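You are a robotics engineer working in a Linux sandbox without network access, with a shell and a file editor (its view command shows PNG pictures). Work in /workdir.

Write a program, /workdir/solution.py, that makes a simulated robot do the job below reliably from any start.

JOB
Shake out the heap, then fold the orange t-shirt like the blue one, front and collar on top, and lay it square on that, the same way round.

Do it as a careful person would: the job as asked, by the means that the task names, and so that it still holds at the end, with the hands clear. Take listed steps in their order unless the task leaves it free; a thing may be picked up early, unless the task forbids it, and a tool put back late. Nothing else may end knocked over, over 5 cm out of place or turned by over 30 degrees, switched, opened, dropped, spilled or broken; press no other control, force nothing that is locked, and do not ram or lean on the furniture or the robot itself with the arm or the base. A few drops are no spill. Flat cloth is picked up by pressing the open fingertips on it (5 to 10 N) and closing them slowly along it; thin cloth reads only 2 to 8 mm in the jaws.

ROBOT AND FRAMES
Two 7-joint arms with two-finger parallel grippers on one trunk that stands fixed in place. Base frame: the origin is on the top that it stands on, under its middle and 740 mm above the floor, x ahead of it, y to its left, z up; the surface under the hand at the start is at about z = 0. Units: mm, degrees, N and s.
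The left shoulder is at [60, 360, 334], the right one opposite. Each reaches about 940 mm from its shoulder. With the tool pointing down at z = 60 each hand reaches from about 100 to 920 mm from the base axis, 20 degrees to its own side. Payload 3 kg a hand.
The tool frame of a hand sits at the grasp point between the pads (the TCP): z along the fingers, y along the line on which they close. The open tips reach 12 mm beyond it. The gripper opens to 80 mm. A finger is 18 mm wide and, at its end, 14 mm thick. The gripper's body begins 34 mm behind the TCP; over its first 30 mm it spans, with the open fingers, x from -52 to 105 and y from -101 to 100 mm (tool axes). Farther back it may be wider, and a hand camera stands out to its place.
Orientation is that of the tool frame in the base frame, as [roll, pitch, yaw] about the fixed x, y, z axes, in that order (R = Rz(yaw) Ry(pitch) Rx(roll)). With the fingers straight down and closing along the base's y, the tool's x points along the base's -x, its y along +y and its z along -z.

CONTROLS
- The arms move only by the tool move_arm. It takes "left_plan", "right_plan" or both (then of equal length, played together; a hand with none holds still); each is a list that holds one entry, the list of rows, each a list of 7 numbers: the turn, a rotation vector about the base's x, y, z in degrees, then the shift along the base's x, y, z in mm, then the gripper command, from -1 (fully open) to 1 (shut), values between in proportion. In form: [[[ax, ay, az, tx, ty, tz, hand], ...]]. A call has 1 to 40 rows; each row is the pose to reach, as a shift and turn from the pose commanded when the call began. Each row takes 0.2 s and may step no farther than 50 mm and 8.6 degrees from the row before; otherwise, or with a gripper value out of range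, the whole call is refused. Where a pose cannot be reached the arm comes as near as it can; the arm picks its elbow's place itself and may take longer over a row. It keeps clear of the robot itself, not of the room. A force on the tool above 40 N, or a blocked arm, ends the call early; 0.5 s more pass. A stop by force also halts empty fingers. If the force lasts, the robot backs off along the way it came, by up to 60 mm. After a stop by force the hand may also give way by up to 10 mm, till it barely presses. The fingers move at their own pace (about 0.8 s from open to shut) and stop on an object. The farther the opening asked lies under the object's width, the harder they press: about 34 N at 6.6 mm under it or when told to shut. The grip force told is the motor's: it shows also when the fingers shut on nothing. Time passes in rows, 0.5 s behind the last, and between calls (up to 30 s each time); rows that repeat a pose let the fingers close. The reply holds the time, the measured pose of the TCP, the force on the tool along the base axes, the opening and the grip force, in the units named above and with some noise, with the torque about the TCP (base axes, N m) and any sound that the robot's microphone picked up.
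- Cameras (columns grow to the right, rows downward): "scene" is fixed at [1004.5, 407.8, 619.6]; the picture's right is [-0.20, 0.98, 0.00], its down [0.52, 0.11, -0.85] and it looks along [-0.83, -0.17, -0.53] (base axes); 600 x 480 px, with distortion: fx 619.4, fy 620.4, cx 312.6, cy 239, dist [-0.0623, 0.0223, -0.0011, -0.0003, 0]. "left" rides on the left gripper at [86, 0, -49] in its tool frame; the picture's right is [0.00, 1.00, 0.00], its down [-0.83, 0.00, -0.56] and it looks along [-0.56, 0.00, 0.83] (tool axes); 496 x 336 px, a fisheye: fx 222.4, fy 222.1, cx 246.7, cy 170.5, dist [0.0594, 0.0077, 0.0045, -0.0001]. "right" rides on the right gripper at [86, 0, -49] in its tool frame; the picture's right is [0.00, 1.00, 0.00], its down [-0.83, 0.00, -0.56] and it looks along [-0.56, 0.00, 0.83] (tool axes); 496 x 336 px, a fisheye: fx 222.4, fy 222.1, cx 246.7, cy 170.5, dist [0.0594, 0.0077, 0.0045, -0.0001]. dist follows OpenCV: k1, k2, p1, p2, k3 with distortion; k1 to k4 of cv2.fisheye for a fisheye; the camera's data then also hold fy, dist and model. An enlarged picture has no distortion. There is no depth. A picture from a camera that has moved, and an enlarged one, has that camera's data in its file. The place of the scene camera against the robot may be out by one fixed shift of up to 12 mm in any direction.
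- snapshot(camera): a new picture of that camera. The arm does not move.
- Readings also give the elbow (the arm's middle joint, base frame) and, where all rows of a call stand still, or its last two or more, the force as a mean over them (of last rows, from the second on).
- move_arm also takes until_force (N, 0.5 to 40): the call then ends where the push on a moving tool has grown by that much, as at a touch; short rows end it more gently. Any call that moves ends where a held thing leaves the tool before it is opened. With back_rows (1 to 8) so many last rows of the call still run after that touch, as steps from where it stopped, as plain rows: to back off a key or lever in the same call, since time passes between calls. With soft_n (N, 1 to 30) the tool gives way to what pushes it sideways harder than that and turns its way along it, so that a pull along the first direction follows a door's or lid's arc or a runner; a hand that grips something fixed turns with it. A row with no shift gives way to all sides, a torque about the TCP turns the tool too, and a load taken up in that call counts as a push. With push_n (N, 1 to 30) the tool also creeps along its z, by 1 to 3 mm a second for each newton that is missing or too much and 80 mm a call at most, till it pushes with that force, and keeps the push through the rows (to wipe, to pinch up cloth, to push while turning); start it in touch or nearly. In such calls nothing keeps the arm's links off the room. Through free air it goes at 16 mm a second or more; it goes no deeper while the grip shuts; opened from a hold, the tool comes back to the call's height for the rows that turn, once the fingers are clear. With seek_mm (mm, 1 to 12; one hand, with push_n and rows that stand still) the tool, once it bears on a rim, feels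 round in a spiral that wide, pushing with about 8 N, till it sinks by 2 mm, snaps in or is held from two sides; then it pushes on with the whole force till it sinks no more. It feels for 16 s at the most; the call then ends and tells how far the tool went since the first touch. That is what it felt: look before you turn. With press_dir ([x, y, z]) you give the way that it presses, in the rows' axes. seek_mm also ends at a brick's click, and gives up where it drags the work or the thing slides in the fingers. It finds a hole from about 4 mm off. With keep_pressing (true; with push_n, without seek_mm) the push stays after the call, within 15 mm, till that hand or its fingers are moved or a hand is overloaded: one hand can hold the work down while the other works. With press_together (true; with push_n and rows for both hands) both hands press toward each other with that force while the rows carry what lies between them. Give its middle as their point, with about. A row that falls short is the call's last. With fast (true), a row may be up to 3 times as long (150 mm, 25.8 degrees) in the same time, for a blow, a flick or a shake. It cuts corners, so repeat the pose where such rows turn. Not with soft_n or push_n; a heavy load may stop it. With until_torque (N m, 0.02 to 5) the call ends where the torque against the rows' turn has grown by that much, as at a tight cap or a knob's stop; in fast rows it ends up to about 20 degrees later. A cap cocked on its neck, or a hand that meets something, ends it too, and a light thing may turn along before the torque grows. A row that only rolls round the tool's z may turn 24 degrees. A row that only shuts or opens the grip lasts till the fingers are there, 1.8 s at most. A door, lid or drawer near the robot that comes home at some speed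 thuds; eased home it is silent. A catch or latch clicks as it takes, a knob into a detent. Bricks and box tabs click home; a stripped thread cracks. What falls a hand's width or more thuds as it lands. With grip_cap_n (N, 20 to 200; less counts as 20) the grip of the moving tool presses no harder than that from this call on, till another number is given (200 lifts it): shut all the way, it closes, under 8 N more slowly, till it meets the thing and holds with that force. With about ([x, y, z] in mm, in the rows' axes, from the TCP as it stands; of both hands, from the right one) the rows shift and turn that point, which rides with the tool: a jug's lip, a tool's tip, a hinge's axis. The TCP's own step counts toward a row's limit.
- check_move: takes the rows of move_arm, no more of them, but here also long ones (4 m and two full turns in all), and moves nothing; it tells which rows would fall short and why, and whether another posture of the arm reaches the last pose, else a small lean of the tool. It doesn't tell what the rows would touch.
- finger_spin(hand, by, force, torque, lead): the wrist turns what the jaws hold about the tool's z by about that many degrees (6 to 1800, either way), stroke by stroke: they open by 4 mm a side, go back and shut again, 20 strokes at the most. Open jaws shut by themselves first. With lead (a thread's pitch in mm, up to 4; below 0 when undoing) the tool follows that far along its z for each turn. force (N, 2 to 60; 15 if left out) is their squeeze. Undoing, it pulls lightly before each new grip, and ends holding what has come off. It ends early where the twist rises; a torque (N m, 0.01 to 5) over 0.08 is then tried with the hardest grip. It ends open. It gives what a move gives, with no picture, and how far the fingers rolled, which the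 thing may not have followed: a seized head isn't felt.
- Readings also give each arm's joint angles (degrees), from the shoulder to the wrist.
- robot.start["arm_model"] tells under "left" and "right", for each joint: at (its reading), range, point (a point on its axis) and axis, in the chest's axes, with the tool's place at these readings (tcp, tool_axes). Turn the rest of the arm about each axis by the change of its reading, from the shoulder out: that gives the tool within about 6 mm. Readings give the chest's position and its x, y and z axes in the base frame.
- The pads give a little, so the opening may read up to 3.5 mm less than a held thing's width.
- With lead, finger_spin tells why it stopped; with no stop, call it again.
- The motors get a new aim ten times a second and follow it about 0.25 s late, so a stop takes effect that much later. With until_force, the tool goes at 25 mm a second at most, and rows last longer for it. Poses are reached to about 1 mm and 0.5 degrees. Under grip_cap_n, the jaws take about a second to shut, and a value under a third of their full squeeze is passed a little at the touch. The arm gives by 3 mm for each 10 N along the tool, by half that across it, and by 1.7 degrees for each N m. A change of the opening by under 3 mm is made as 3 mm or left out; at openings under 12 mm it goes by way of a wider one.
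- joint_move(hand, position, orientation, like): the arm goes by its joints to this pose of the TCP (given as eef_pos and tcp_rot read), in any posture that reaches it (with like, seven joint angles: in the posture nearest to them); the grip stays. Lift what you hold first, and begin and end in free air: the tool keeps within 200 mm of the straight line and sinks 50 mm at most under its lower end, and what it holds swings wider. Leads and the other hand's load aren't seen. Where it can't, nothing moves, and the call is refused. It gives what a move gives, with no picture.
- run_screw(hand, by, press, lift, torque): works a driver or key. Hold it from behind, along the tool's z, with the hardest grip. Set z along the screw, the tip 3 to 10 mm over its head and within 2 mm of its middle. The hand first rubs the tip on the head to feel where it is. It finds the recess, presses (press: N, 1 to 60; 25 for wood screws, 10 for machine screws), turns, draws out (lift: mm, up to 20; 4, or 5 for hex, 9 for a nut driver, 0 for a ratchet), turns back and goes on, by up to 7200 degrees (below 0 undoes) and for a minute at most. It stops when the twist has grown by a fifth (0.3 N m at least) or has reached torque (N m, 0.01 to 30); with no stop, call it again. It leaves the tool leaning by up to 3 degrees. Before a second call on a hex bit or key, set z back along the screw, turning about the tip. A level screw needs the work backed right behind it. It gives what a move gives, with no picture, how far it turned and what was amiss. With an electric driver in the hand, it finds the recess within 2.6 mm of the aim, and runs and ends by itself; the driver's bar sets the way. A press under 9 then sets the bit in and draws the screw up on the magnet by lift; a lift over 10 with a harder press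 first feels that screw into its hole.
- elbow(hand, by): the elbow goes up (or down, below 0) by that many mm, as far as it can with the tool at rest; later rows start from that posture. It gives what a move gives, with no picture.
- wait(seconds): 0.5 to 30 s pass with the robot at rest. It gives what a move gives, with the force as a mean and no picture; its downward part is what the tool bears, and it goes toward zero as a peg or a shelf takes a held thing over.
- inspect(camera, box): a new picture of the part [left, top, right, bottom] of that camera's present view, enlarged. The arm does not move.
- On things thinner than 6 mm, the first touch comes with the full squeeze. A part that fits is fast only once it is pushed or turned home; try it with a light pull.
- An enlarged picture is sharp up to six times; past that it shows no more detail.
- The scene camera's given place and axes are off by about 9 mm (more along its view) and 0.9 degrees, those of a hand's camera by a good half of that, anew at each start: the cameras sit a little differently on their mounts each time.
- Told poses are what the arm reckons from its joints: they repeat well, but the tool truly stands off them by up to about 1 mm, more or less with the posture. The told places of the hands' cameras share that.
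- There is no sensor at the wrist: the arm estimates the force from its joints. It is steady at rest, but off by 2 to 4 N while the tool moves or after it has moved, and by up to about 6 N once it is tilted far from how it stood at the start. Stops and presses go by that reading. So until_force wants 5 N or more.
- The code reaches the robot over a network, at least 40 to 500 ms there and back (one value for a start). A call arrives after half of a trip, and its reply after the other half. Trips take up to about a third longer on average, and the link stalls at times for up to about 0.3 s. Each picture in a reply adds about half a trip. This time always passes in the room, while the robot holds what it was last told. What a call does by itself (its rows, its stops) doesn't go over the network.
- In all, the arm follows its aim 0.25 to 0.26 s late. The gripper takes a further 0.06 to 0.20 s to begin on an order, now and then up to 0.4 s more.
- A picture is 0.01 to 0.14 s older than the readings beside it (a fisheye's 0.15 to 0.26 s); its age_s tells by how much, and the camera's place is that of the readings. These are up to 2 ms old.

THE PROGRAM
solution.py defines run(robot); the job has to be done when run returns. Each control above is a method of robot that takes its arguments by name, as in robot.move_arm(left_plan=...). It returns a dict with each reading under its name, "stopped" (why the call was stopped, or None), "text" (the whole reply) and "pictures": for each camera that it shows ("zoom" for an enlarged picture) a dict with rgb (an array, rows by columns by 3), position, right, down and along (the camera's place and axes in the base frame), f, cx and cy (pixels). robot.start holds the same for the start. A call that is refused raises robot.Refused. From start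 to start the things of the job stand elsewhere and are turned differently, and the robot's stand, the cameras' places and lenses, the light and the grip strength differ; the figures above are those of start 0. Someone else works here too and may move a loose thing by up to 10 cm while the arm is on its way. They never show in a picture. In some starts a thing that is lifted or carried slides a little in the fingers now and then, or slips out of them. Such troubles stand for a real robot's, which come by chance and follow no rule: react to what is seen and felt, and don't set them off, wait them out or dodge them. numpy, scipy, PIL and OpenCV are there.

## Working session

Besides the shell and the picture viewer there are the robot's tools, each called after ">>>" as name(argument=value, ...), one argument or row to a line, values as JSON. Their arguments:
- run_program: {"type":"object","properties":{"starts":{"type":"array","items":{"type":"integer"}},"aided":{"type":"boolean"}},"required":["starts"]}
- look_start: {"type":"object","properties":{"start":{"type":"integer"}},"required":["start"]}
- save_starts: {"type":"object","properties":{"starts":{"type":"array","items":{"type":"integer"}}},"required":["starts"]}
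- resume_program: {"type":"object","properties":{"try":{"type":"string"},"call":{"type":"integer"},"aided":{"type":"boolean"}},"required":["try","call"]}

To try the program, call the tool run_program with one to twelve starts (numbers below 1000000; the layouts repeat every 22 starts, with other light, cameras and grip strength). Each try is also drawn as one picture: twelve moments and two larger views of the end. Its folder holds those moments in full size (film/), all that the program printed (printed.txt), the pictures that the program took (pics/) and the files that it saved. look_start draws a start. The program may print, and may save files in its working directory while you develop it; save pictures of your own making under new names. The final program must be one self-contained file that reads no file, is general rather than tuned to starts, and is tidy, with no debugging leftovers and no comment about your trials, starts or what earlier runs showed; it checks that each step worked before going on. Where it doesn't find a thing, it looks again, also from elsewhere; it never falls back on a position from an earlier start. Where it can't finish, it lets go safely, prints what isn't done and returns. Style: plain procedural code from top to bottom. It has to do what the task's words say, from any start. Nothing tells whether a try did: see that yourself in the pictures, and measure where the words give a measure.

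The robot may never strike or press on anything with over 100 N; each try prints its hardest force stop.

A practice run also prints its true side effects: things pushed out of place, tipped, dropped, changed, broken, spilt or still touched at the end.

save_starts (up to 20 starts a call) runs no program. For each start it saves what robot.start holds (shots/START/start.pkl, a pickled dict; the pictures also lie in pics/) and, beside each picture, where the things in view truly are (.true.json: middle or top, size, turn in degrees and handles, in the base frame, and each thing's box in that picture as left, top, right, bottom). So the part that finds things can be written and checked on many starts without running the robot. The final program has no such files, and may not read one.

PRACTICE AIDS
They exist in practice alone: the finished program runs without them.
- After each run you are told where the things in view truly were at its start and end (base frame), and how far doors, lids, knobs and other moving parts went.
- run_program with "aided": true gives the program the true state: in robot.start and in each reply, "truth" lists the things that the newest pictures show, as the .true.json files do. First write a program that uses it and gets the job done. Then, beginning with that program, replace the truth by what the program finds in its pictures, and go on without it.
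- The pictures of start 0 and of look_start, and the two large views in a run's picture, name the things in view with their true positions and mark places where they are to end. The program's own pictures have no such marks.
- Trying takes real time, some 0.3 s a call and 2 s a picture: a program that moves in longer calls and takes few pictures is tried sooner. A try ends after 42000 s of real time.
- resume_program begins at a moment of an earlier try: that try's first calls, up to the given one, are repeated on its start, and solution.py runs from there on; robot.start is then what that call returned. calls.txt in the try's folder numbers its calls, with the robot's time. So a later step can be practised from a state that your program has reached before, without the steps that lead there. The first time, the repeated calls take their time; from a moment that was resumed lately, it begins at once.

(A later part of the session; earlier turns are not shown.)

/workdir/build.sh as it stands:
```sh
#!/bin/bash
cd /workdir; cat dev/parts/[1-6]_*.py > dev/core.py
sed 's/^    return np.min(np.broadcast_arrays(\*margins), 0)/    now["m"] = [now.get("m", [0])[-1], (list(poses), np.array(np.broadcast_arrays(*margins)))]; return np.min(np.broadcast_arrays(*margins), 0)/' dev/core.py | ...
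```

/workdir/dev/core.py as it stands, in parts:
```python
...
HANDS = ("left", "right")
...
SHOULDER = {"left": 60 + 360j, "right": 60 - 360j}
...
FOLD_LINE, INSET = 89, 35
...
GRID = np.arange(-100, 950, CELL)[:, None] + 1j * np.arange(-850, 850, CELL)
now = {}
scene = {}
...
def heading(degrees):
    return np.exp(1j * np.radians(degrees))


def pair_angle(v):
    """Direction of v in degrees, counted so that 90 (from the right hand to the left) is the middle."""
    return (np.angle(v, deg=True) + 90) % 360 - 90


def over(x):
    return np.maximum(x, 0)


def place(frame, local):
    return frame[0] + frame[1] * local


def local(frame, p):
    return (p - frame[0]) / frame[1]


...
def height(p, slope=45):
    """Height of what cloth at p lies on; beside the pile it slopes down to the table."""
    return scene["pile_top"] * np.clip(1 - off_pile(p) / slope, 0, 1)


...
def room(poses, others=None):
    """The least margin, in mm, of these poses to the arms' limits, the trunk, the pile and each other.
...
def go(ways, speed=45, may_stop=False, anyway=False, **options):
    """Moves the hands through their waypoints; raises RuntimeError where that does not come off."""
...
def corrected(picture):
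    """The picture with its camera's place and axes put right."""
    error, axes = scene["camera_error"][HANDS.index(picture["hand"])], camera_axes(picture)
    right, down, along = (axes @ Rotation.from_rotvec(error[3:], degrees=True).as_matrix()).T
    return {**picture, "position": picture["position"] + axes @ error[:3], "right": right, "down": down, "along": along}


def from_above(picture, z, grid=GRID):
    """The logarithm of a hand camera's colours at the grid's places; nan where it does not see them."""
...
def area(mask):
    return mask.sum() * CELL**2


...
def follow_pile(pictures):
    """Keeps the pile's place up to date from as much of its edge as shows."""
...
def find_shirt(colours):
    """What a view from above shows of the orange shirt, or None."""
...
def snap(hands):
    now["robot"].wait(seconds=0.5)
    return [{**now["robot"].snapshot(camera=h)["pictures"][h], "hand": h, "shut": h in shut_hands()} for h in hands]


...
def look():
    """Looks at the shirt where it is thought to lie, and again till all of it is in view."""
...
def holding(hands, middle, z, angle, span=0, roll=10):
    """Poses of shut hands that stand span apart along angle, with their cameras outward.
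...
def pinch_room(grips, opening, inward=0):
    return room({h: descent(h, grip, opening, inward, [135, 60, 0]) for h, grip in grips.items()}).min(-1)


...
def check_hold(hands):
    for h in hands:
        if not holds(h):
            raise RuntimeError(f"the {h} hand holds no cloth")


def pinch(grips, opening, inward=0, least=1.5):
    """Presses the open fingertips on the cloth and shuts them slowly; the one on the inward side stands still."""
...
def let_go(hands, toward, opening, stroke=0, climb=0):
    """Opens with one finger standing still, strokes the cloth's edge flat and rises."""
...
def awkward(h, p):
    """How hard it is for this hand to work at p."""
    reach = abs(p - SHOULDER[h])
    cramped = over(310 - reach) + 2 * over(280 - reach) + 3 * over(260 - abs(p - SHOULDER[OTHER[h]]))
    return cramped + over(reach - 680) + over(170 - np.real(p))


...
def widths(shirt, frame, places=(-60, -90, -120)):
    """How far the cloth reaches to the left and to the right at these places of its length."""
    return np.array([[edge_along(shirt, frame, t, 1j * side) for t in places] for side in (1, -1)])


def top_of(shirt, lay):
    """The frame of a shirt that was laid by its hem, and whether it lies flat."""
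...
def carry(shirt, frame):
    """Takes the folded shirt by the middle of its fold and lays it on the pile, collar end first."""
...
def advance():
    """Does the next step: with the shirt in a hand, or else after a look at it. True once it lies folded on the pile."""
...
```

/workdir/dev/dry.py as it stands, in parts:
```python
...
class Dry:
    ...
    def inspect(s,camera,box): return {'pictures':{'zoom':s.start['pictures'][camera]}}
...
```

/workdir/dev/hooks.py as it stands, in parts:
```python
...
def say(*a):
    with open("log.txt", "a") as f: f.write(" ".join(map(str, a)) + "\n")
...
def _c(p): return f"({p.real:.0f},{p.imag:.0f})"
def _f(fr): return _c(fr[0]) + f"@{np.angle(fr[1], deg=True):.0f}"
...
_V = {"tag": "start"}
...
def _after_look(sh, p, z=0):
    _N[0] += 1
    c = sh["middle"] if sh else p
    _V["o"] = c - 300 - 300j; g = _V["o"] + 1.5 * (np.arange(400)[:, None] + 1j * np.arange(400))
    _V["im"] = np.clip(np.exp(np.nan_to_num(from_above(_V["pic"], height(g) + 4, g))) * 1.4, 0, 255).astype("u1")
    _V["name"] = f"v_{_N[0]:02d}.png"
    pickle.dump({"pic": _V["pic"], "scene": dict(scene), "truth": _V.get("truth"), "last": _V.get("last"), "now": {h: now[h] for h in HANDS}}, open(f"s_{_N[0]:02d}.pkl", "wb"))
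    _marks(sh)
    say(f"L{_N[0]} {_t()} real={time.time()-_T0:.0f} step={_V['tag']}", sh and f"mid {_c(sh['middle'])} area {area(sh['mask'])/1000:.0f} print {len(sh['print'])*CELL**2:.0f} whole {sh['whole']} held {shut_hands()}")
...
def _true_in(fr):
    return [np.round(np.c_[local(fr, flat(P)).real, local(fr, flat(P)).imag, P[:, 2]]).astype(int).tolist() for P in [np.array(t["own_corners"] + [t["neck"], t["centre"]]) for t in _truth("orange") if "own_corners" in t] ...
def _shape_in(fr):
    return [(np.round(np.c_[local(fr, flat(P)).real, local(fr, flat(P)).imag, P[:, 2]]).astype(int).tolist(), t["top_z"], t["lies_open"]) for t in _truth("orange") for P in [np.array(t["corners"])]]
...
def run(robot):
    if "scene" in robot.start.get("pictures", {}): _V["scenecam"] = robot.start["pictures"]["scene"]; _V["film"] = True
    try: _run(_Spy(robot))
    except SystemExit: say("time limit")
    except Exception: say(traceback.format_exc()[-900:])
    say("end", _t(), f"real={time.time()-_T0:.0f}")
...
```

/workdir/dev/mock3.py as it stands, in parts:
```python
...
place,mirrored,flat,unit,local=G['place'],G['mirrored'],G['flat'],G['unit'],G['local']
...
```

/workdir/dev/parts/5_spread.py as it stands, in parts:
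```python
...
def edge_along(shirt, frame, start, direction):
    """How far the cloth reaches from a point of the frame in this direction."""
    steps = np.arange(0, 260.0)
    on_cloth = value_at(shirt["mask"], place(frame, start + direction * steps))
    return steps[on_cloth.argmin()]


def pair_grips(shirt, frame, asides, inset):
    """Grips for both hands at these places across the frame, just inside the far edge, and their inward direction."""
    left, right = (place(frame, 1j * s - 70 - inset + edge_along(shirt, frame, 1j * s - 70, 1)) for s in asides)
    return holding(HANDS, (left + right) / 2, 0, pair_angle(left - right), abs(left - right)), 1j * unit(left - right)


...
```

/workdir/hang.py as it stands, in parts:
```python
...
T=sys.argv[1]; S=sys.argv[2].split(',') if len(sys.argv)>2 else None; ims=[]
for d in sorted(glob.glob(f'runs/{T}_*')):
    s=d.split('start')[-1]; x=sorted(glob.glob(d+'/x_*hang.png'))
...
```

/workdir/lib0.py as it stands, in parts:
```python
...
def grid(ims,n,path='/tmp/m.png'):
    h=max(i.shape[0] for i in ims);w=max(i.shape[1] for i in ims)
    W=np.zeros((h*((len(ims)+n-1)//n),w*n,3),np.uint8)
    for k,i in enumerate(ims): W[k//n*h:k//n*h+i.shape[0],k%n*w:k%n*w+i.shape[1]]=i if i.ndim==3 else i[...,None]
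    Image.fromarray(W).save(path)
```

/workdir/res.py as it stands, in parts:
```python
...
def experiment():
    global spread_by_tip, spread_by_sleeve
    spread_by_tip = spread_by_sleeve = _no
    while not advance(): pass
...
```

View /tmp/m.png

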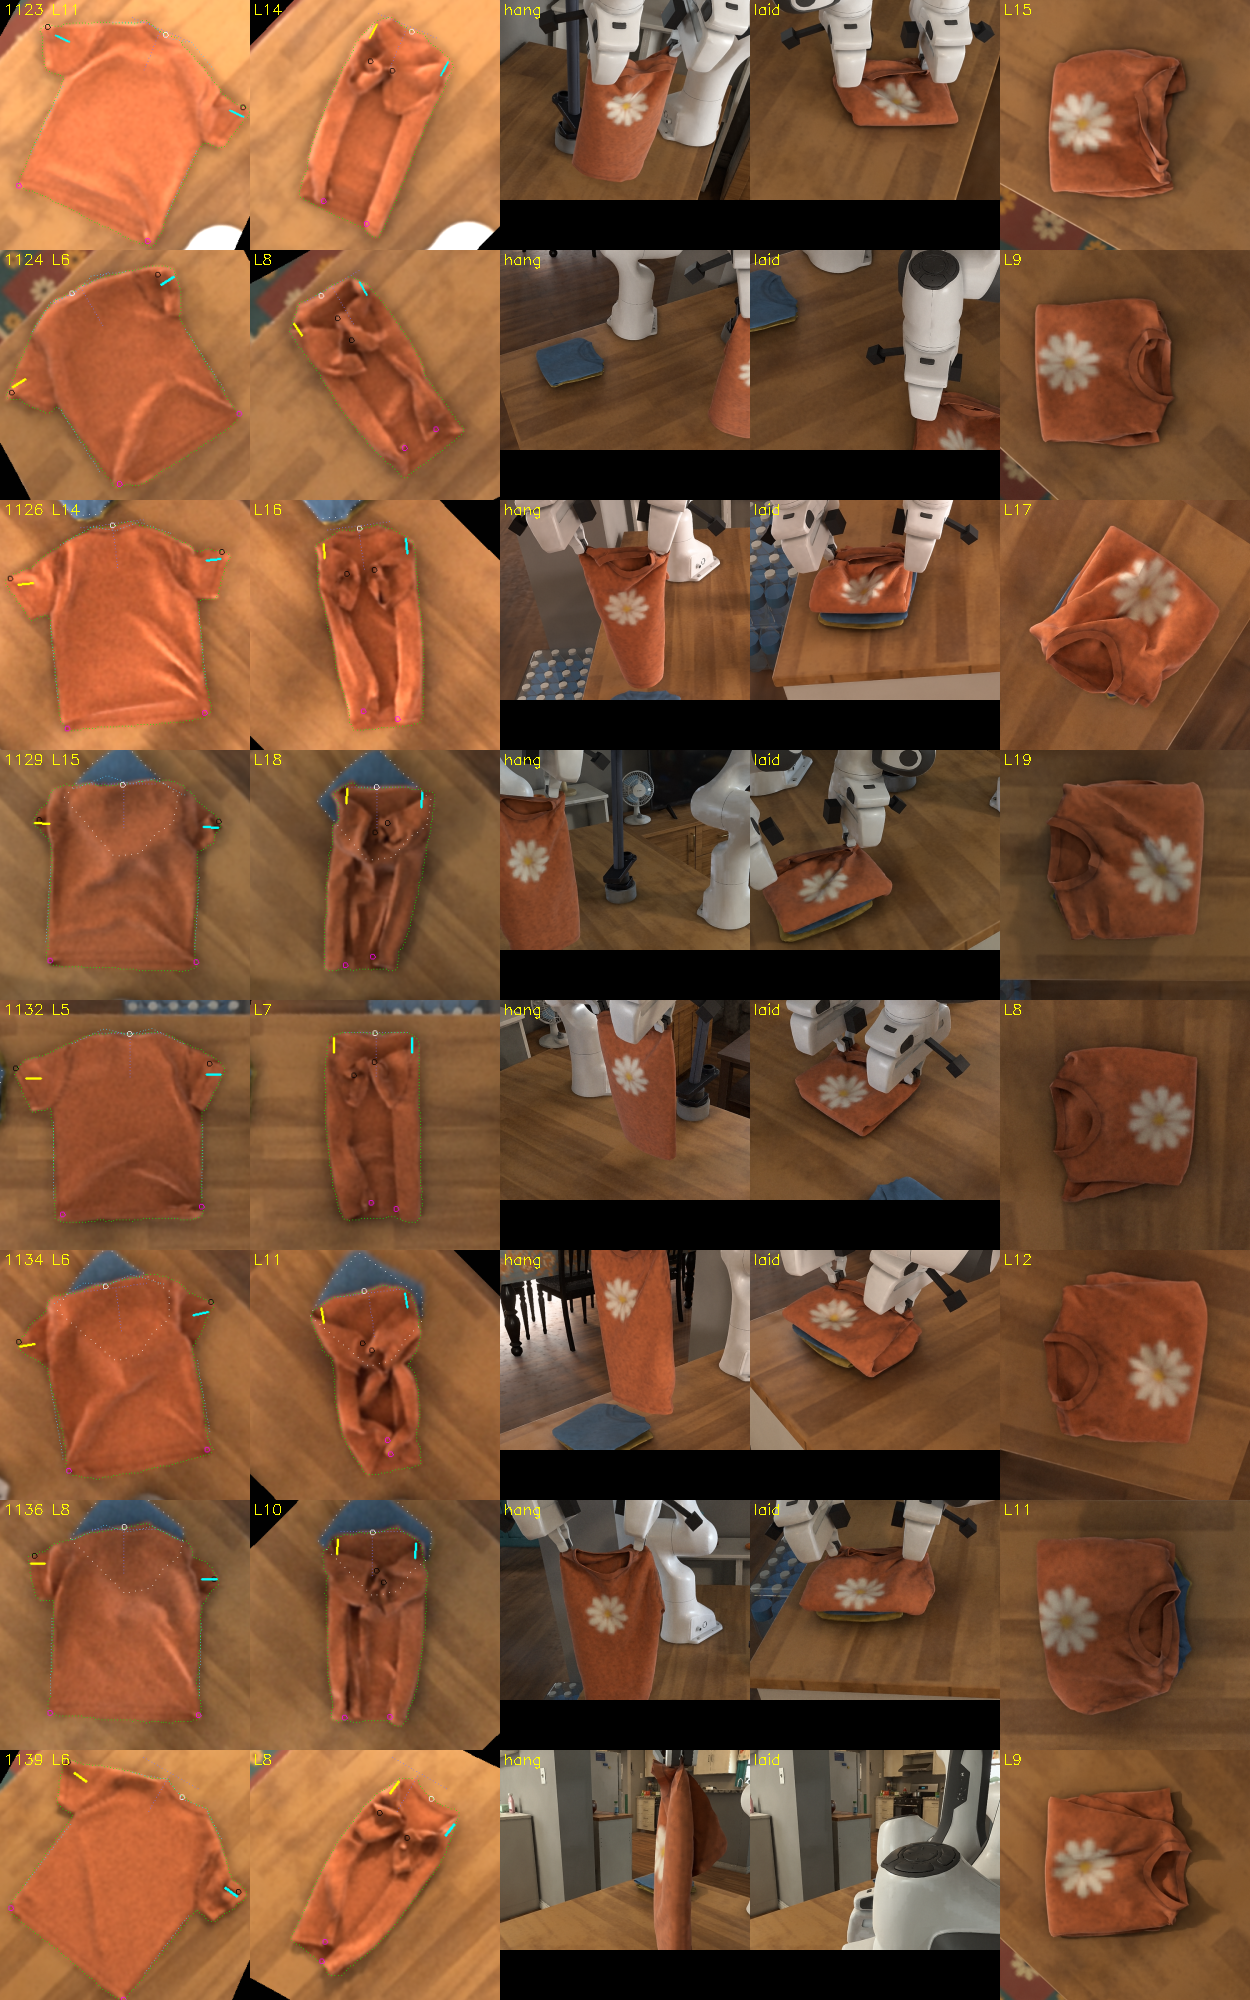

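```bash
cd /workdir; cat res.py; cat dev/st.py; cat lib0.py | head -40; cat runs/040_start1132/log.txt | cut -c1-260; ls runs/017*/ ; tail -3 runs/040_start1132/calls.txt | cut -c1-200
```

```text
# res.py try:start:L ... [-- extra.py] : builds solution.py that resumes at those looks; prints the call numbers
import sys,pickle,re,subprocess,numpy as np,json,glob
args=sys.argv[1:]; extra=args[args.index('--')+1:] if '--' in args else []; args=args[:args.index('--')] if extra else args
S={}
for a in args:
    t,st,L=a.split(':'); d=f'runs/{t}_start{st}'; s=pickle.load(open(f'{d}/s_{int(L):02d}.pkl','rb'))
    l=[l for l in open(d+'/log.txt') if l.startswith(f'L{L} ')][0]; c=int(re.search(r'c=(\d+)',l)[1])-1
    calls={int(x.split()[0]):x.split() for x in open(d+'/calls.txt')}; off=s.get('call0',0); c+=off
    assert calls[c][3]=='wait',calls[c]
    cam=json.load(open(sorted(glob.glob(f'runs/*_start{st}/pics/000_scene.json')+glob.glob(f'shots/{int(st)%22}/pics/*scene.json'))[0]))
    S[float(calls[c][1])]={'scene':s['scene'],'last':s['last'],'call':c,'cam':{k:cam[k] for k in('position','right','down','along','f','cx','cy')}}
    print(f'{t}_start{st} call {c}')
open('/tmp/res_snip.py','w').write(f'''
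_S = pickle.loads({pickle.dumps(S)!r})
def _after_folded2(r, sh):
    if r is None or off_target(r) < 20 or _V["tag"] == "carried" or abs(r[0] - scene["pile"][0]) < 100: raise SystemError("experiment over")
_wrap("folded_frame", _after_folded2)
def _no(*a, **k): raise SystemError("would spread")
def run(robot):
    s = _S[min(_S, key=lambda t: abs(t - robot.start["time"]))]
    robot = _Spy(robot); _V.update(last=s["last"], scenecam=s["cam"], film=True, tag="resumed")
    scene.update(s["scene"]); now.update(robot=robot, reply=robot.start, dice=np.random.default_rng(0)); take_bearings(HANDS)
    try:
        experiment()
    except Exception: say(traceback.format_exc()[-300:])
    say("end", _t(), f"real={{time.time()-_T0:.0f}}")
def experiment():
    global spread_by_tip, spread_by_sleeve
    spread_by_tip = spread_by_sleeve = _no
    while not advance(): pass
''')
subprocess.run(['./build.sh','/tmp/res_snip.py']+extra)
# helpers to replay perception on saved looks
import pickle,sys,glob,re,numpy as np,cv2
src=open('/workdir/dev/core.py').read().replace("    return np.min(np.broadcast_arrays(*margins), 0)","    now['m']=(list(poses),np.array(np.broadcast_arrays(*margins))); return np.min(np.broadcast_arrays(*margins), 0)")
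exec(src)
def why(j=None):
    hs,m=now['m']; m=m.reshape(len(m),-1) if j is None else m[:,j].reshape(len(m),-1); i,k=np.unravel_index(m.argmin(),m.shape)
    return (["arms"]+[h+x for h in hs for x in ("near","far","twist","wristpole","trunk","pile")])[i]+f"@{k} {m.min():.0f}"
def load(T,s,n):
    d=pickle.load(open(f'/workdir/runs/{T}_start{s}/s_{n:02d}.pkl','rb')); scene.clear(); scene.update(d['scene']); d['pic'].setdefault('shut',False); now.update(d.get('now') or {h:PARK[h] for h in HANDS})
    d['shirt']=find_shirt(from_above(d['pic'],height(GRID)+4))
    t=[t for t in d['truth'] or [] if 'orange' in t['name'] and 'own_corners' in t]
    d['P']=flat(np.array(t[0]['own_corners']+[t[0]['neck']])) if t else None
    return d
def looks(Ts,steps):
    for T in Ts:
        for f in sorted(glob.glob(f'/workdir/runs/{T}_start*/log.txt')):
            s=f.split('start')[-1].split('/')[0]
            for m in re.finditer(r'^L(\d+) .*step=(\w+)(.*)',open(f).read(),re.M):
                if m[2] in steps: yield T,s,int(m[1]),m[2],m[3]
import numpy as np, cv2, pickle, json
def project(p,P):
    P=np.asarray(P,float); d=P-np.asarray(p['position'])
    x=d@np.asarray(p['right']);y=d@np.asarray(p['down']);z=d@np.asarray(p['along'])
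    m=p.get('model'); k=p.get('dist')
    if m=='fisheye':
        r=np.hypot(x,y)+1e-9; t=np.arctan2(r,z); td=t*(1+k[0]*t**2+k[1]*t**4+k[2]*t**6+k[3]*t**8)
        u=x/r*td; v=y/r*td; ok=t<1.25
    else:
        zz=np.maximum(z,1e-3);u=x/zz;v=y/zz; r2=u*u+v*v; ok=(z>1)&(r2<1.5)
        if k is not None:
            s=1+k[0]*r2+k[1]*r2**2+k[4]*r2**3
            u,v=u*s+2*k[2]*u*v+k[3]*(r2+2*u*u), v*s+k[2]*(r2+2*v*v)+2*k[3]*u*v
    return p['cx']+p['f']*u, p['cy']+p.get('fy',p['f'])*v, ok
def topview(p,x0,x1,y0,y1,res=2,z=0):
    # rows: x from x1 down to x0; columns: y from y1 to y0
    X,Y=np.meshgrid(np.arange(x1,x0,-res),np.arange(y1,y0,-res),indexing='ij')
    u,v,ok=project(p,np.stack([X,Y,np.full_like(X,z)],-1))
    u=np.where(ok,u,-10);v=np.where(ok,v,-10)
    return cv2.remap(np.ascontiguousarray(p['rgb']),u.astype('f4'),v.astype('f4'),cv2.INTER_LINEAR)
from PIL import Image
def load(path):
    p=json.load(open(path.replace('.png','.json'))); p['rgb']=np.array(Image.open(path).convert('RGB')); return p
def grid(ims,n,path='/tmp/m.png'):
    h=max(i.shape[0] for i in ims);w=max(i.shape[1] for i in ims)
    W=np.zeros((h*((len(ims)+n-1)//n),w*n,3),np.uint8)
    for k,i in enumerate(ims): W[k//n*h:k//n*h+i.shape[0],k%n*w:k%n*w+i.shape[1]]=i if i.ndim==3 else i[...,None]
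    Image.fromarray(W).save(path)
survey t=18 c=15 (364.43423068505143+432.47264171591155j) ('(580,297)@-96', 41, [727.0, 545.0, 70.0, 702.0], [[2.9, -1.7, 11.0, -0.4, 0.1, 0.4], [-3.7, 1.7, 5.6, -0.6, -0.1, 0.3]])
   variant {'LAST_Z': 40}
   pile (579,302)@-96 []
L1 t=29 c=19 real=46 step=start mid (363,428) area 28 print 562 whole True held []
   pinch t=45 c=23 l[415, 498, 15, -105, 0, 0] op 4.4 [z16.6 F3 [z16.4 F4
   elbow off left 142 [269.0, -68.0, 535.0, -112.0, 0.0, 0.0, 0.0] [-10.8, -30.9, 55.0, 102.5, 24.7, 96.1, -69.7]
   laid line (277,-49)@-112 270 span 0 off pile 362 t=55 c=26 l[380, 200, 150, -112, 0, 0] op 4.1
   blue at (584,299) [175.0]
L2 t=58 c=29 real=459 step=line mid (315,47) area 45 print 5031 whole False held ['left']
   pinch t=68 c=33 r[224, -92, 15, 90, 0, 0] op 4.6 [z16.0 F1 [z15.7 F3
   laid tips (470,0)@0 150 span 320 off pile 217 t=77 c=36 l[320, 128, 155, -90, 0, 0] op 4.1 r[320, -128, 155, 90, 0, 0] op 4.6
L3 t=77 c=39 real=749 step=held area 34 print 0 [[[-23, -182, 2], [12, 107, 9], [-146, 147, 145], [-151, -128, 142], [-150, 1, 2], [-123, -11, 52]]]
   fit 70 1.00 (472,-40)@-9
   wrist off left [320.0, 128.0, 45.0, -90.0, 0.0, 0.0, 34.0] [-82.3, -18.9, 138.0, 158.2, 59.4, 14.3, -91.1]
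   pile (579,296)@-95 []
L4 t=91 c=46 real=836 step=tips mid (367,-13) area 63 print 4712 whole True held []
   fit 70 0.96 (473,-38)@-7
   flat hem
   pinch t=108 c=53 l[453, 93, 14, -97, 0, 0] op 2.1 r[420, -160, 15, 83, 0, 0] op 1.8 [z15.5 F2 [z15.5 F2 [z15.8 F1 [z15.4 F3
   laid hem (690,-45)@0 400 span 256 off pile 247 t=117 c=56 l[470, 83, 142, -90, 0, 0] op 1.8 r[470, -173, 142, 90, 0, 0] op 1.8
   release t=119 c=57 l[350, 83, 20, -90, 0, 0] op 1.8 r[350, -173, 20, 90, 0, 0] op 1.8
L5 t=128 c=62 real=1071 step=hem mid (514,-35) area 109 print 0 whole True held []
   fit 88 0.98 (700,-42)@-0
   top (10,3)@-0 True [[194, 219, 206], [170, 182, 168]]
   widths [[194, 219, 206, 191, 146, 143, 143, 143, 143, 140, 140], [170, 182, 168, 153, 143, 143, 143, 143, 141, 143, 144]] [[[-342, -143, 18], [-358, 125, 7], [-79, 216, 10], [-68, -157, 13], [-11, -3, 5], [-178, 0, 6]]]
   pinch t=142 c=67 l[603, 126, 15, 0, 0, 0] op 2.3 [z16.0 F2 [z15.6 F1
   release t=144 c=68 l[602, -34, 30, 0, 0, 0] op 2.3
   pinch t=158 c=74 r[611, -192, 16, 180, 0, 0] op 5.3 [z17.2 F4 [z17.5 F2
   release t=160 c=75 r[612, -50, 30, 180, 0, 0] op 5.1
L6 t=165 c=79 real=1245 step=sleeve mid (504,-35) area 68 print 0 whole True held []
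   widths [[94, 94, 93, 93, 93, 93, 100, 115, 125, 135, 85], [87, 87, 88, 90, 90, 90, 91, 91, 93, 96, 91]] [[[-347, -44, 8], [-332, 121, 8], [-91, 39, 25], [-67, -1, 23], [-11, -2, 4], [-176, 3, 9]]]
   pinch t=178 c=84 l[373, 62, 15, 0, 0, 0] op 3.2 [z16.0 F1 [z15.6 F1
   release t=180 c=85 l[373, -19, 30, 0, 0, 0] op 3.2
L7 t=189 c=90 real=1321 step=corner mid (514,-43) area 62 print 0 whole True held []
   widths [[94, 96, 93, 93, 93, 91, 88, 83, 80, 73, 62], [87, 87, 88, 88, 90, 90, 91, 91, 91, 93, 91]] [[[-348, -44, 8], [-336, 4, 10], [-92, 38, 25], [-67, -1, 23], [-11, -2, 4], [-176, -2, 10]]]
   pinch t=206 c=97 l[652, 35, 16, -90, 0, 10] op 2.8 r[651, -114, 17, 90, 0, -10] op 2.3 [z17.3 F3 [z16.9 F2 [z18.0 F4 [z18.4 F3
   hang [[[58, 40, 52], [8, -32, 63], [34, 15, 330], [3, -2, 318], [-21, 2, 387], [6, 1, 245]]]
   pile (577,293)@-96 []
   release t=216 c=103 l[316, 120, 40, -90, 0, 0] op 2.5 r[316, -40, 40, 90, 0, -7] op 2.3
   pile (579,297)@-95 []
L8 t=225 c=110 real=1609 step=folded mid (363,36) area 36 print 4556 whole True held []
   folded None size 221 204
   true [[[393, -274, 14], [243, -265, 6], [256, -226, 8], [293, -204, 11], [281, -286, 9], [277, -186, 15]]] [] (579,297)@-95
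   shape [([[186, -101, 17], [197, -276, 18], [399, -271, 7], [358, -107, 32]], 40.0, 0.3)]
time limit
end t=225 c=111 real=1610
calls.txt
film
film.png
log.txt
pics
printed.txt
solution.py
v_1done.png
109 226.2 s wait
110 226.3 s snapshot
111 226.6 s inspect
```

```bash
cd /workdir; rm -rf dev/parts_s4; cp -r dev/parts dev/parts_s4
python3 - <<'E'
import re
s=open('/workdir/dev/hooks.py').read()
s=s.replace('"last": _V.get("last"), "now"','"last": _V.get("last"), "call0": _V.get("call0", 0), "now"')
open('/workdir/dev/hooks.py','w').write(s)
s=open('/workdir/res.py').read()
a=s.index('def _after_folded2'); b=s.index('def run(robot):')
s=s[:a]+s[b:]
s=s.replace('_V.update(last=s["last"],','_V.update(call0=s["call"], last=s["last"],')
a=s.index('def experiment():'); b=s.index("''')\nsubprocess")
s=s[:a]+'''def experiment():
    while not advance(): pass
def again(z=540):
    """the look at which the try was resumed"""
    h = min(HANDS, key=lambda h: abs(flat(now[h]) - scene["shirt"]))
    picture = corrected(snap([h])[0]); follow_pile([picture])
    sh = find_shirt(from_above(picture, height(scene["shirt"]) + 18 if scene["lay"][0] == "folded" else height(GRID) + 4))
    _after_look(sh, scene["shirt"])
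    return sh
'''+s[b:]
s=s.replace('traceback.format_exc()[-300:]','traceback.format_exc()[-900:]')
open('/workdir/res.py','w').write(s)
E
cat res.py | tail -28; cat mockall.sh; cat dev/mock3.py | head -120; sed -n 55,66p runs/040_start1132/calls.txt
```

```text
    t,st,L=a.split(':'); d=f'runs/{t}_start{st}'; s=pickle.load(open(f'{d}/s_{int(L):02d}.pkl','rb'))
    l=[l for l in open(d+'/log.txt') if l.startswith(f'L{L} ')][0]; c=int(re.search(r'c=(\d+)',l)[1])-1
    calls={int(x.split()[0]):x.split() for x in open(d+'/calls.txt')}; off=s.get('call0',0); c+=off
    assert calls[c][3]=='wait',calls[c]
    cam=json.load(open(sorted(glob.glob(f'runs/*_start{st}/pics/000_scene.json')+glob.glob(f'shots/{int(st)%22}/pics/*scene.json'))[0]))
    S[float(calls[c][1])]={'scene':s['scene'],'last':s['last'],'call':c,'cam':{k:cam[k] for k in('position','right','down','along','f','cx','cy')}}
    print(f'{t}_start{st} call {c}')
open('/tmp/res_snip.py','w').write(f'''
_S = pickle.loads({pickle.dumps(S)!r})
def run(robot):
    s = _S[min(_S, key=lambda t: abs(t - robot.start["time"]))]
    robot = _Spy(robot); _V.update(call0=s["call"], last=s["last"], scenecam=s["cam"], film=True, tag="resumed")
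    scene.update(s["scene"]); now.update(robot=robot, reply=robot.start, dice=np.random.default_rng(0)); take_bearings(HANDS)
    try:
        experiment()
    except Exception: say(traceback.format_exc()[-900:])
    say("end", _t(), f"real={{time.time()-_T0:.0f}}")
def experiment():
    while not advance(): pass
def again(z=540):
    """the look at which the try was resumed"""
    h = min(HANDS, key=lambda h: abs(flat(now[h]) - scene["shirt"]))
    picture = corrected(snap([h])[0]); follow_pile([picture])
    sh = find_shirt(from_above(picture, height(scene["shirt"]) + 18 if scene["lay"][0] == "folded" else height(GRID) + 4))
    _after_look(sh, scene["shirt"])
    return sh
''')
subprocess.run(['./build.sh','/tmp/res_snip.py']+extra)
#!/bin/bash
cd /workdir
for f in ${FACES:-0 1}; do for l in ${@:-0 1 2 3 5 6 7 9 10 12 14 19}; do echo "$l $f"; done; done | xargs -P2 -L1 sh -c 'timeout 500 python3 dev/mock3.py $0 $1 > /tmp/mock_$0_$1.txt 2>&1'
for f in ${FACES:-0 1}; do for l in ${@:-0 1 2 3 5 6 7 9 10 12 14 19}; do echo "== $l $f: $(grep -o 'step=[a-zX]*' /tmp/mock_${l}_$f.txt | cut -c6- | tr '\n' ' ') $(grep ^end /tmp/mock_${l}_$f.txt)"; grep -E '!!|broken|Error|Not done|letting' /tmp/mock_${l}_$f.txt | cut -c1-170 | uniq | head -4; done; done
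# scripted cloth + IK check for the v2 program: mock3.py <layout> [variant]
import sys,os,pickle,numpy as np,cv2,shutil
from scipy.spatial.transform import Rotation as Rot
sys.path.insert(0,'/workdir/dev'); sys.path.insert(0,'/workdir'); import cal
from dry import Dry
from lib0 import project
L=int(sys.argv[1]); VAR=int(sys.argv[2]) if len(sys.argv)>2 else 0
d=f'/tmp/mock/{L}_{VAR}'; shutil.rmtree(d,ignore_errors=True); os.makedirs(d); os.chdir(d); os.environ['MOCKDIR']=d; os.environ['LIMIT']='700'
G={}; exec(compile(open('/workdir/solution.py').read(),'solution.py','exec'),G)
SC=pickle.load(open('/workdir/dev/scenes.pkl','rb'))[L]
place,mirrored,flat,unit,local=G['place'],G['mirrored'],G['flat'],G['unit'],G['local']
C={'poly':SC['heap']+np.exp(1j*np.arange(14)*np.pi/7)*np.tile([105,80],7),'daisy':None,'tips':0,'hem':0,'line':0}
def dense(p): return np.concatenate([np.linspace(a,b,12) for a,b in zip(p,np.roll(p,-1))])
class M(Dry):
    def __init__(s,i): super().__init__(i,G['say']); s.sv=cal.survey(i)
    def move_arm(s,**k):
        r=super().move_arm(**k)
        for h in ('left','right'): s.r[h+'_opening']=r[h+'_opening']=max(r[h+'_opening'],5)
        return r
    def snapshot(s,camera):
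        s.r['time']+=.4; s.n+=1
        for k,(h,p) in enumerate(s.sv):
            if h==camera: s.sv.pop(k); return {'pictures':{camera:p}}
        p=dict(s.start['pictures'][camera]); R=Rot.from_euler('xyz',s.r[camera+'_tcp_rot'],degrees=True)
        p['position']=list(np.array(s.r[camera+'_eef_pos'])+R.apply([86,0,-49]));p['right']=R.apply([0,1,0]);p['down']=R.apply([-.828,0,-.561]);p['along']=R.apply([-.561,0,.828])
        q=G['corrected']({**p,'hand':camera})
        im=np.zeros_like(p['rgb']); im[:]=(130,90,55)
        def fill(poly,z,c):
            u,v,_=project(q,G['in_space'](poly,z)); cv2.fillPoly(im,[(np.c_[u,v]*16).astype('i4')],c,cv2.LINE_8,4)
        fill(dense(place(SC['pile'],mirrored(G['FOLDED']))),35,(55,75,95))
        P=dense(C['poly']); fill(P,G['height'](P)+4,(150,78,48))
        if C['daisy'] is not None: P=C['daisy']+43*np.exp(1j*np.arange(20)*np.pi/10); fill(P,G['height'](P)+4,(160,150,135))
        p['rgb']=im
        return {'pictures':{camera:p}}
def laid(r,hands,frame,l,cost,drop,span=0,halt=999):
    fr=r[0]; now=G['now']; back=min(local(fr,np.mean([flat(now[h]) for h in hands])).real-50,-150); C['daisy']=None
    def cut(P): q=local(fr,dense(P)); return place(fr,np.maximum(q.real,back)+1j*q.imag)
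    if len(hands)==1: C['poly']=place(fr,np.array([60,10+45j,-290+50j,-290-50j,-55j]))
    elif halt==999:
        C['tips']+=1; kind=SCRIPT[min(C['tips'],len(SCRIPT))-1]
        C['poly']=cut(place(fr,{'apex':mirrored([-10,-10+5j,-150+150j,-260+150j]),'side':np.array([-260+170j,-60+180j,5+150j,-20+60j,-90-155j,-260-170j]),'side2':np.array([-260+170j,-60+180j,5+150j,-20+60j,-90-155j,-260-170j]).conj(),
            'hem':mirrored([0,143j,-200+143j,-260+180j]),'top':mirrored(G['TOP']+[-75+185j,-160+185j,-170+146j,-372+143j])}[kind]))
        if kind=='top' and C['hem']: C['daisy']=place(fr,-140)
    else:
        C['hem']+=1; C['fr']=fr
        back=max(-r[1]-10,-365); C['poly']=cut(place(fr,mirrored(G['TOP']+[-75+195j,-160+185j,-170+146j,-372+143j])))
        if VAR and C['hem']==1: C['daisy']=place(fr,-140)
SCRIPT=['apex','side','top','hem','side2','hem'] if VAR else ['side2','side','hem']
G['_wrap']('shake_and_lay',laid)
def sleeve(r,shirt,frame,s,along,*a):
    q=local(C['fr'],dense(C['poly']) if len(C['poly'])<100 else C['poly']); lim=np.interp(q.real,[-330,-170],[135,88]) if along>-140 else 85
    C['poly']=place(C['fr'],q.real+1j*s*np.minimum(q.imag*s,lim))
G['_wrap']('fold_side',sleeve)
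def packet(fr): C['poly']=place(fr,mirrored([88,97+48j,82+84j,-96+82j,-96])); C['daisy']=place(fr,-48)
def lg(r,hands,toward,*a):
    if len(hands)==2 and G['_V']['tag']=='folded': packet((G['scene']['shirt'],toward))
G['_wrap']('let_go',lg); G['_wrap']('carry',lambda *a: packet(G['scene']['pile']))
G['run'](M(L)); print(open('log.txt').read())
55 114.2 s move_arm
56 117.2 s move_arm
57 118.6 s move_arm
58 121.0 s move_arm
59 124.0 s joint_move
60 127.6 s joint_move
61 128.7 s wait
62 128.7 s snapshot
63 132.4 s joint_move
64 135.5 s joint_move
65 136.6 s move_arm
66 139.1 s move_arm
```

```bash
cd /workdir; cat > dev/x41.py <<'E'
def turn_in(shirt, frame, side, along, line):
    inward, sweep = -1j * side * frame[1], np.linspace(0, np.pi, 7)[1:]
    choices = [(-1e9, -1e9)]
    for ahead in (0, -12, -24, -36) if along > -140 else (0, 12, 24, 40, 60):
        edge = min(edge_along(shirt, frame, along + ahead, 1j * side), 200) - 32
        start = place(frame, along + ahead + 1j * side * edge)
        for askew in (0, 15, 30, 50) if edge > line - 20 else ():
            goal = place(frame, along + min(ahead, 1.4 * ahead) + askew + 1j * side * (2 * line - 12 - edge))
            p = start + (goal - start) * (1 - np.cos(sweep)) / 2
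            z = np.interp(sweep, [0, np.pi], [height(start, 5) + 18, height(goal) + 30]) + min(0.55 * abs(goal - start), 60) * np.sin(sweep)
            for h in HANDS:
                for angle in pair_angle(inward * np.array([1j, -1j])):
                    grips, way = holding([h], start, 0, angle), holding([h], p, z, angle)
                    spare = min(pinch_room(grips, 28, inward), room(way).min(), 20)
                    effort = abs(angle - 90) / 50 + awkward(h, start) / 20 + abs(start - SHOULDER[h]) / 100
                    choices.append((spare - 5 * over(-spare) - effort - 0.6 * abs(ahead) - 0.4 * askew, spare, grips, way))
    best = max(choices, key=lambda c: c[0])
    grips, way = best[2:]
    pinch(grips, 28, inward)
    go(way)
    check_hold(grips)
    let_go(grips, inward, 30, 8, 15)

def show(sh, fr): say("   widths", widths(sh, fr, range(-60, -361, -30)).astype(int).tolist(), _true_in(fr), _shape_in(fr))

def fold_over(shirt, frame):
    asides = [side * (w - 15) for side, w in zip((1, -1), np.clip(widths(shirt, frame, (-50, -65)).mean(1), 78, 98))]
    grips, inward = pair_grips(shirt, frame, asides, INSET)
    span = abs(flat(grips["left"] - grips["right"]))
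    hem = -150 - edge_along(shirt, frame, -150, -1)
    target = place(frame, hem + 90), -frame[1]
    along, z = np.array([-212, -185, -145, -100, -42, 12, 44]), np.array([55, 105, 145, 160, 148, 105, 40])
    pinch(grips, 28, inward)
    go(holding(HANDS, place(target, along), z, pair_angle(target[1] / 1j), span + np.array([0, 0, 0, 3, 6, 8, 8]), 15))
    scene["shirt"] = target[0]
    let_go(HANDS, target[1], 24, 18 + INSET)
    scene["lay"] = "folded", None
    return target

def packet(sh):
    points = sh["edge"][0]
    turn = heading(cv2.minAreaRect(np.c_[points.real, points.imag].astype("f4"))[2]) * 1j ** np.arange(4)
    direction = turn[np.argmax(((sh["middle"] - sh["print"].mean()) / turn).real)]
    q = points / direction
    low, high = (np.percentile(q.real, k) + 1j * np.percentile(q.imag, k) for k in (2, 98))
    frame, size = ((low + high) / 2 * direction, direction), high - low
    say("   packet", _f(frame), _c(size), "fill", round(area(sh["mask"]) / (size.real * size.imag), 2), "in pile", _f((local(scene["pile"], frame[0]), frame[1] / scene["pile"][1])), _true_in(frame), _shape_in(frame))
    if not _MOCK:
        z = now["robot"].inspect(camera=_V["pic"]["hand"], box=[178, 60, 318, 200])["pictures"]["zoom"]["rgb"]
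        cv2.imwrite(f"z_{_N[0]:02d}.png", z[..., ::-1])
    return frame
E
cat > dev/x41r.py <<'E'
def experiment():
    sh = again(); fr, ok = top_of(sh, scene["lay"][1]); show(sh, fr)
    scene["lay"] = "face down", fr
    _V["tag"] = "corner"
    for side in (1, -1):
        turn_in(sh, fr, side, -150 - edge_along(sh, fr, -150 + 112j * side, -1) + 28, 76)
    sh = look(); show(sh, fr)
    _V["tag"] = "sleeve"
    for side in (1, -1):
        turn_in(sh, fr, side, -95, 82)
    sh = look(); show(sh, fr)
    _V["tag"] = "folded"
    fold_over(sh, fr)
    sh = look(); pf = packet(sh)
    carry(sh, pf)
    sh = look(); pf = packet(sh)
E
python3 res.py 040:1132:5 -- dev/x41.py dev/x41r.py; cat dev/dry.py | tail -40
```

```text
1266 dev/core.py
040_start1132 call 61
        if bad or g<5 or gp<10: s.say(f'!! call {s.n} gap {g:.0f} pole {gp:.0f}',bad,info)
    def move_arm(s,left_plan=None,right_plan=None,fast=False,**kw):
        n=None; Q={}; s.n+=1; bad=''
        assert not(fast and 'push_n' in kw)
        for h,p in (('left',left_plan),('right',right_plan)):
            if p is None: continue
            json.dumps([p,fast,kw])
            a=np.array(p[0]); assert 1<=len(a)<=40 and a.shape[1]==7 and n in (None,len(a)); n=len(a)
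            assert np.abs(a[:,6]).max()<=1,a[:,6]
            b=np.vstack([np.zeros(7),a]); k=3 if fast else 1
            assert np.linalg.norm(np.diff(b[:,3:6],axis=0),axis=1).max()<=50*k,'step'
            R=Rot.from_rotvec(b[:,:3],degrees=True)
            assert np.degrees((R[1:]*R[:-1].inv()).magnitude()).max()<=8.6*k,'turn'
            Q[h]=[]; R0=Rot.from_euler('xyz',s.r[h+'_tcp_rot'],degrees=True)
            for i in range(n):
                s.q[h],e,ea,mg=kin.ik(h,np.array(s.r[h+'_eef_pos'])+a[i,3:6],(R[i+1]*R0).as_matrix(),s.q[h],9); Q[h].append(s.q[h])
                if e>3 or ea>2: bad=f' REACH {h} row {i} {np.round(np.array(s.r[h+"_eef_pos"])+a[i,3:6])} e={e:.0f} {ea:.0f} q={np.round(s.q[h])}'
            s.r[h+'_eef_pos']=[round(float(v),1) for v in np.array(s.r[h+'_eef_pos'])+a[-1,3:6]]
            s.r[h+'_tcp_rot']=list((R[-1]*R0).as_euler('xyz',degrees=True))
            s.r[h+'_opening']=max(4,40*(1-a[-1,6])); s.r[h+'_joint angles']=list(s.q[h])
        s.gaps(Q,n,bad)
        s.r['time']=round(s.r['time']+.2*n+.7,1); s.r['stopped']=None
        return dict(s.r)
    def joint_move(s,hand,position,orientation,like):
        json.dumps([position,orientation,like]); s.n+=1
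        q,e,ea,mg=kin.ik(hand,np.array(position),Rot.from_euler('xyz',orientation,degrees=True).as_matrix(),like,30)
        s.gaps({hand:np.linspace(s.q[hand],q,10)},10,f' JM REACH {hand} {np.round(position)} {e:.0f} {ea:.0f} {np.round(q)}' if e>3 or ea>2 else '')
        s.q[hand]=q; s.r[hand+'_eef_pos']=[round(v,1) for v in position]; s.r[hand+'_tcp_rot']=orientation; s.r[hand+'_joint angles']=list(q)
        s.r['time']=round(s.r['time']+2.4,1); s.r['stopped']=None
        return dict(s.r)
    def elbow(s,hand,by): return dict(s.r)
    def wait(s,seconds): s.r['time']+=seconds+.3; return dict(s.r)
    def snapshot(s,camera): return {'pictures':{camera:s.start['pictures'][camera]}}
    def inspect(s,camera,box): return {'pictures':{'zoom':s.start['pictures'][camera]}}
if __name__=='__main__':
    d='/tmp/mock/dry'; shutil.rmtree(d,ignore_errors=True); os.makedirs(d); os.chdir(d); os.environ['MOCKDIR']=d
    G={}; exec(compile(open('/workdir/solution.py').read(),'solution.py','exec'),G)
    G['run'](Dry(int(sys.argv[1]) if len(sys.argv)>1 else 10,G['say']))
    for l in open('log.txt'):
        if not l.startswith(('down','pinched')): print(l.rstrip()[:150])
```

>>> resume_program(
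  try="040_start1132",
  call=61,
  aided=true,
)

```text
start 1132: the program ran to its end; ended at 259 s after 68 calls; force stops 0; side effects: none; picture: runs/041_start1132/film.png
truly, at the start (base frame, mm): orange t-shirt middle [363.0, 434.0, 33.0], its own corners (two of the hem, then the upper outer ends) [[416.0, 344.0, 3.0], [404.0, 433.0, 1.0], [422.0, 515.0, 4.0], [277.0, 381.0, 1.0]], the middle of its top edge [305.0, 517.0, 11.0], 23% lying open; folded blue t-shirt middle [584.0, 299.0, 30.0], turned 175.0 degrees; folded yellow t-shirt middle [589.0, 294.0, 10.0], turned 172.0 degrees; sewing board middle [592.0, 130.0, -157.0], turned -90.0 degrees
truly, at the end (base frame, mm): orange t-shirt middle [593.0, 304.0, 56.0], its own corners (two of the hem, then the upper outer ends) [[610.0, 204.0, 42.0], [572.0, 248.0, 63.0], [588.0, 326.0, 59.0], [709.0, 242.0, 8.0]], the middle of its top edge [567.0, 227.0, 57.0], 26% lying open; folded blue t-shirt middle [584.0, 299.0, 30.0], turned 175.0 degrees
```

```bash
cd /workdir; cut -c1-330 runs/041_start1132/log.txt; ls runs/041_start1132
cat > xv.py <<'E'
# xv.py <try> [size] [cols] [filter]: all v_/x_/z_ pictures of the newest tries of that number, in time order
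from lib0 import *
import sys,glob,os
T=sys.argv[1]; N=int(sys.argv[2]) if len(sys.argv)>2 else 300; C=int(sys.argv[3]) if len(sys.argv)>3 else 5; F=sys.argv[4] if len(sys.argv)>4 else 'vxz'
ims=[]
for d in sorted(glob.glob(f'runs/{T}_*')):
    fs=[f for f in glob.glob(d+'/[vxz]_*.png') if os.path.basename(f)[0] in F and 'v_1done' not in f]
    for f in sorted(fs,key=lambda f:'vxz'.index(os.path.basename(f)[0])*100+int(os.path.basename(f)[2:4])):
        i=np.array(Image.open(f).convert('RGB'))
        if '/v_' in f: i=i[40:-40,40:-40]
        k=N/max(i.shape[:2]); i=cv2.resize(i,None,fx=k,fy=k,interpolation=cv2.INTER_AREA if k<1 else cv2.INTER_CUBIC)
        ims.append(cv2.putText(i,os.path.basename(f)[:-4],(3,14),0,.5,(255,255,0),1))
grid(ims,C)
E
python3 xv.py 041 300 5
```

```text
   pile (579,296)@-95 [([584.0, 299.0, 30.0], 175.0)]
   blue at (584,299) [175.0]
L1 t=129 c=2 real=852 step=resumed mid (514,-35) area 109 print 0 whole True held []
   fit 88 0.98 (700,-43)@-0
   top (10,2)@-0 True [[187, 219, 206], [174, 179, 165]]
   widths [[187, 219, 206, 191, 149, 143, 141, 143, 143, 140, 140], [174, 179, 165, 150, 143, 143, 143, 143, 143, 141, 141]] [[[-342, -144, 18], [-359, 124, 7], [-80, 217, 10], [-68, -156, 13], [-11, -2, 5], [-178, 1, 6]]] [([[-71, 208, 7], [-366, 138, 6], [-362, -136, 5], [-62, -174, 8]], 24.0, 0.88)]
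   pinch t=142 c=7 l[351, 70, 15, 0, 0, 0] op 4.6 [z15.9 F2 [z15.6 F2
   release t=144 c=8 l[350, -10, 30, 0, 0, 0] op 4.6
   pinch t=159 c=14 r[359, -152, 16, 180, 0, 0] op 1.8 [z17.0 F4 [z17.1 F3
   release t=161 c=15 r[360, -68, 30, 180, 0, 0] op 1.8
L2 t=164 c=19 real=1016 step=corner mid (529,-39) area 87 print 0 whole True held []
   widths [[139, 177, 204, 199, 116, 103, 96, 88, 78, 72, 72], [149, 179, 172, 152, 130, 120, 110, 101, 91, 79, 69]] [[[-343, -26, 31], [-356, 19, 24], [-124, 205, 10], [-86, -155, 14], [-14, -3, 9], [-186, -2, 8]]] [([[-137, 209, 4], [-368, -64, 4], [-83, -174, 8], [-18, 54, 16]], 34.0, 0.7)]
   pinch t=185 c=27 l[606, 108, 14, 0, 0, 0] op 2.1 [z15.6 F2 [z15.0 F3 [z15.6 F1 [z14.8 F4
   release t=187 c=28 l[605, -40, 30, 0, 0, 0] op 2.1
   pinch t=201 c=34 r[604, -192, 16, 180, 0, 0] op 3.5 [z17.2 F5 [z17.3 F4
   release t=203 c=35 r[605, -44, 30, 180, 0, 0] op 3.5
L3 t=207 c=39 real=1230 step=sleeve mid (510,-44) area 58 print 0 whole True held []
   widths [[79, 82, 81, 81, 83, 81, 76, 75, 78, 75, 72], [77, 82, 85, 90, 90, 90, 90, 88, 83, 79, 69]] [[[-339, -6, 23], [-354, 6, 10], [-110, 32, 22], [-85, 17, 32], [-3, -1, 2], [-184, -2, 10]]] [([[-21, 67, 18], [-373, 62, 17], [-368, -64, 3], [-9, -53, 2]], 45.0, 0.47)]
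   pinch t=223 c=46 l[651, 22, 16, -91, 0, 10] op 4.4 r[649, -106, 17, 89, 0, -10] op 3.2 [z17.7 F3 [z17.0 F1 [z18.1 F1 [z18.6 F2
   release t=226 c=47 l[372, 27, 40, -90, 0, 13] op 4.4 r[371, -108, 40, 90, 0, -6] op 3.2
L4 t=234 c=54 real=1416 step=folded mid (419,-41) area 28 print 3750 whole True held []
   packet (416,-43)@-178 (177,175) fill 0.91 in pile (353,-132)@-83 [[[66, 9, 16], [70, -13, 9], [-14, -10, 5], [22, 2, 15], [63, 4, 45], [-6, 2, 18]]] [([[-84, -81, 14], [87, -69, 17], [87, 58, 3], [-75, 88, 29]], 52.0, 0.24)]
   pinch t=247 c=60 l[458, -42, 18, -88, 0, 0] op 6.7 [z19.5 F8 [z20.7 F5
   release t=253 c=61 l[585, 347, 68, -5, 0, 0] op 6.4
L5 t=258 c=67 real=1601 step=carried mid (595,293) area 30 print 2169 whole True held []
   packet (590,291)@-45 (231,174) fill 0.74 in pile (3,9)@50 [[[76, -47, 42], [18, -43, 63], [-26, 23, 59], [119, 50, 8], [29, -61, 57], [-7, 11, 56]]] [([[-116, 32, 50], [-31, -92, 47], [120, 39, 4], [87, 83, 31]], 92.0, 0.26)]
end t=258 c=68 real=1602
calls.txt
film
film.png
log.txt
pics
printed.txt
s_01.pkl
s_02.pkl
s_03.pkl
s_04.pkl
s_05.pkl
solution.py
v_01.png
v_02.png
v_03.png
v_04.png
v_05.png
x_01laid.png
x_02done.png
x_03laid.png
x_04done.png
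z_04.png
z_05.png
```

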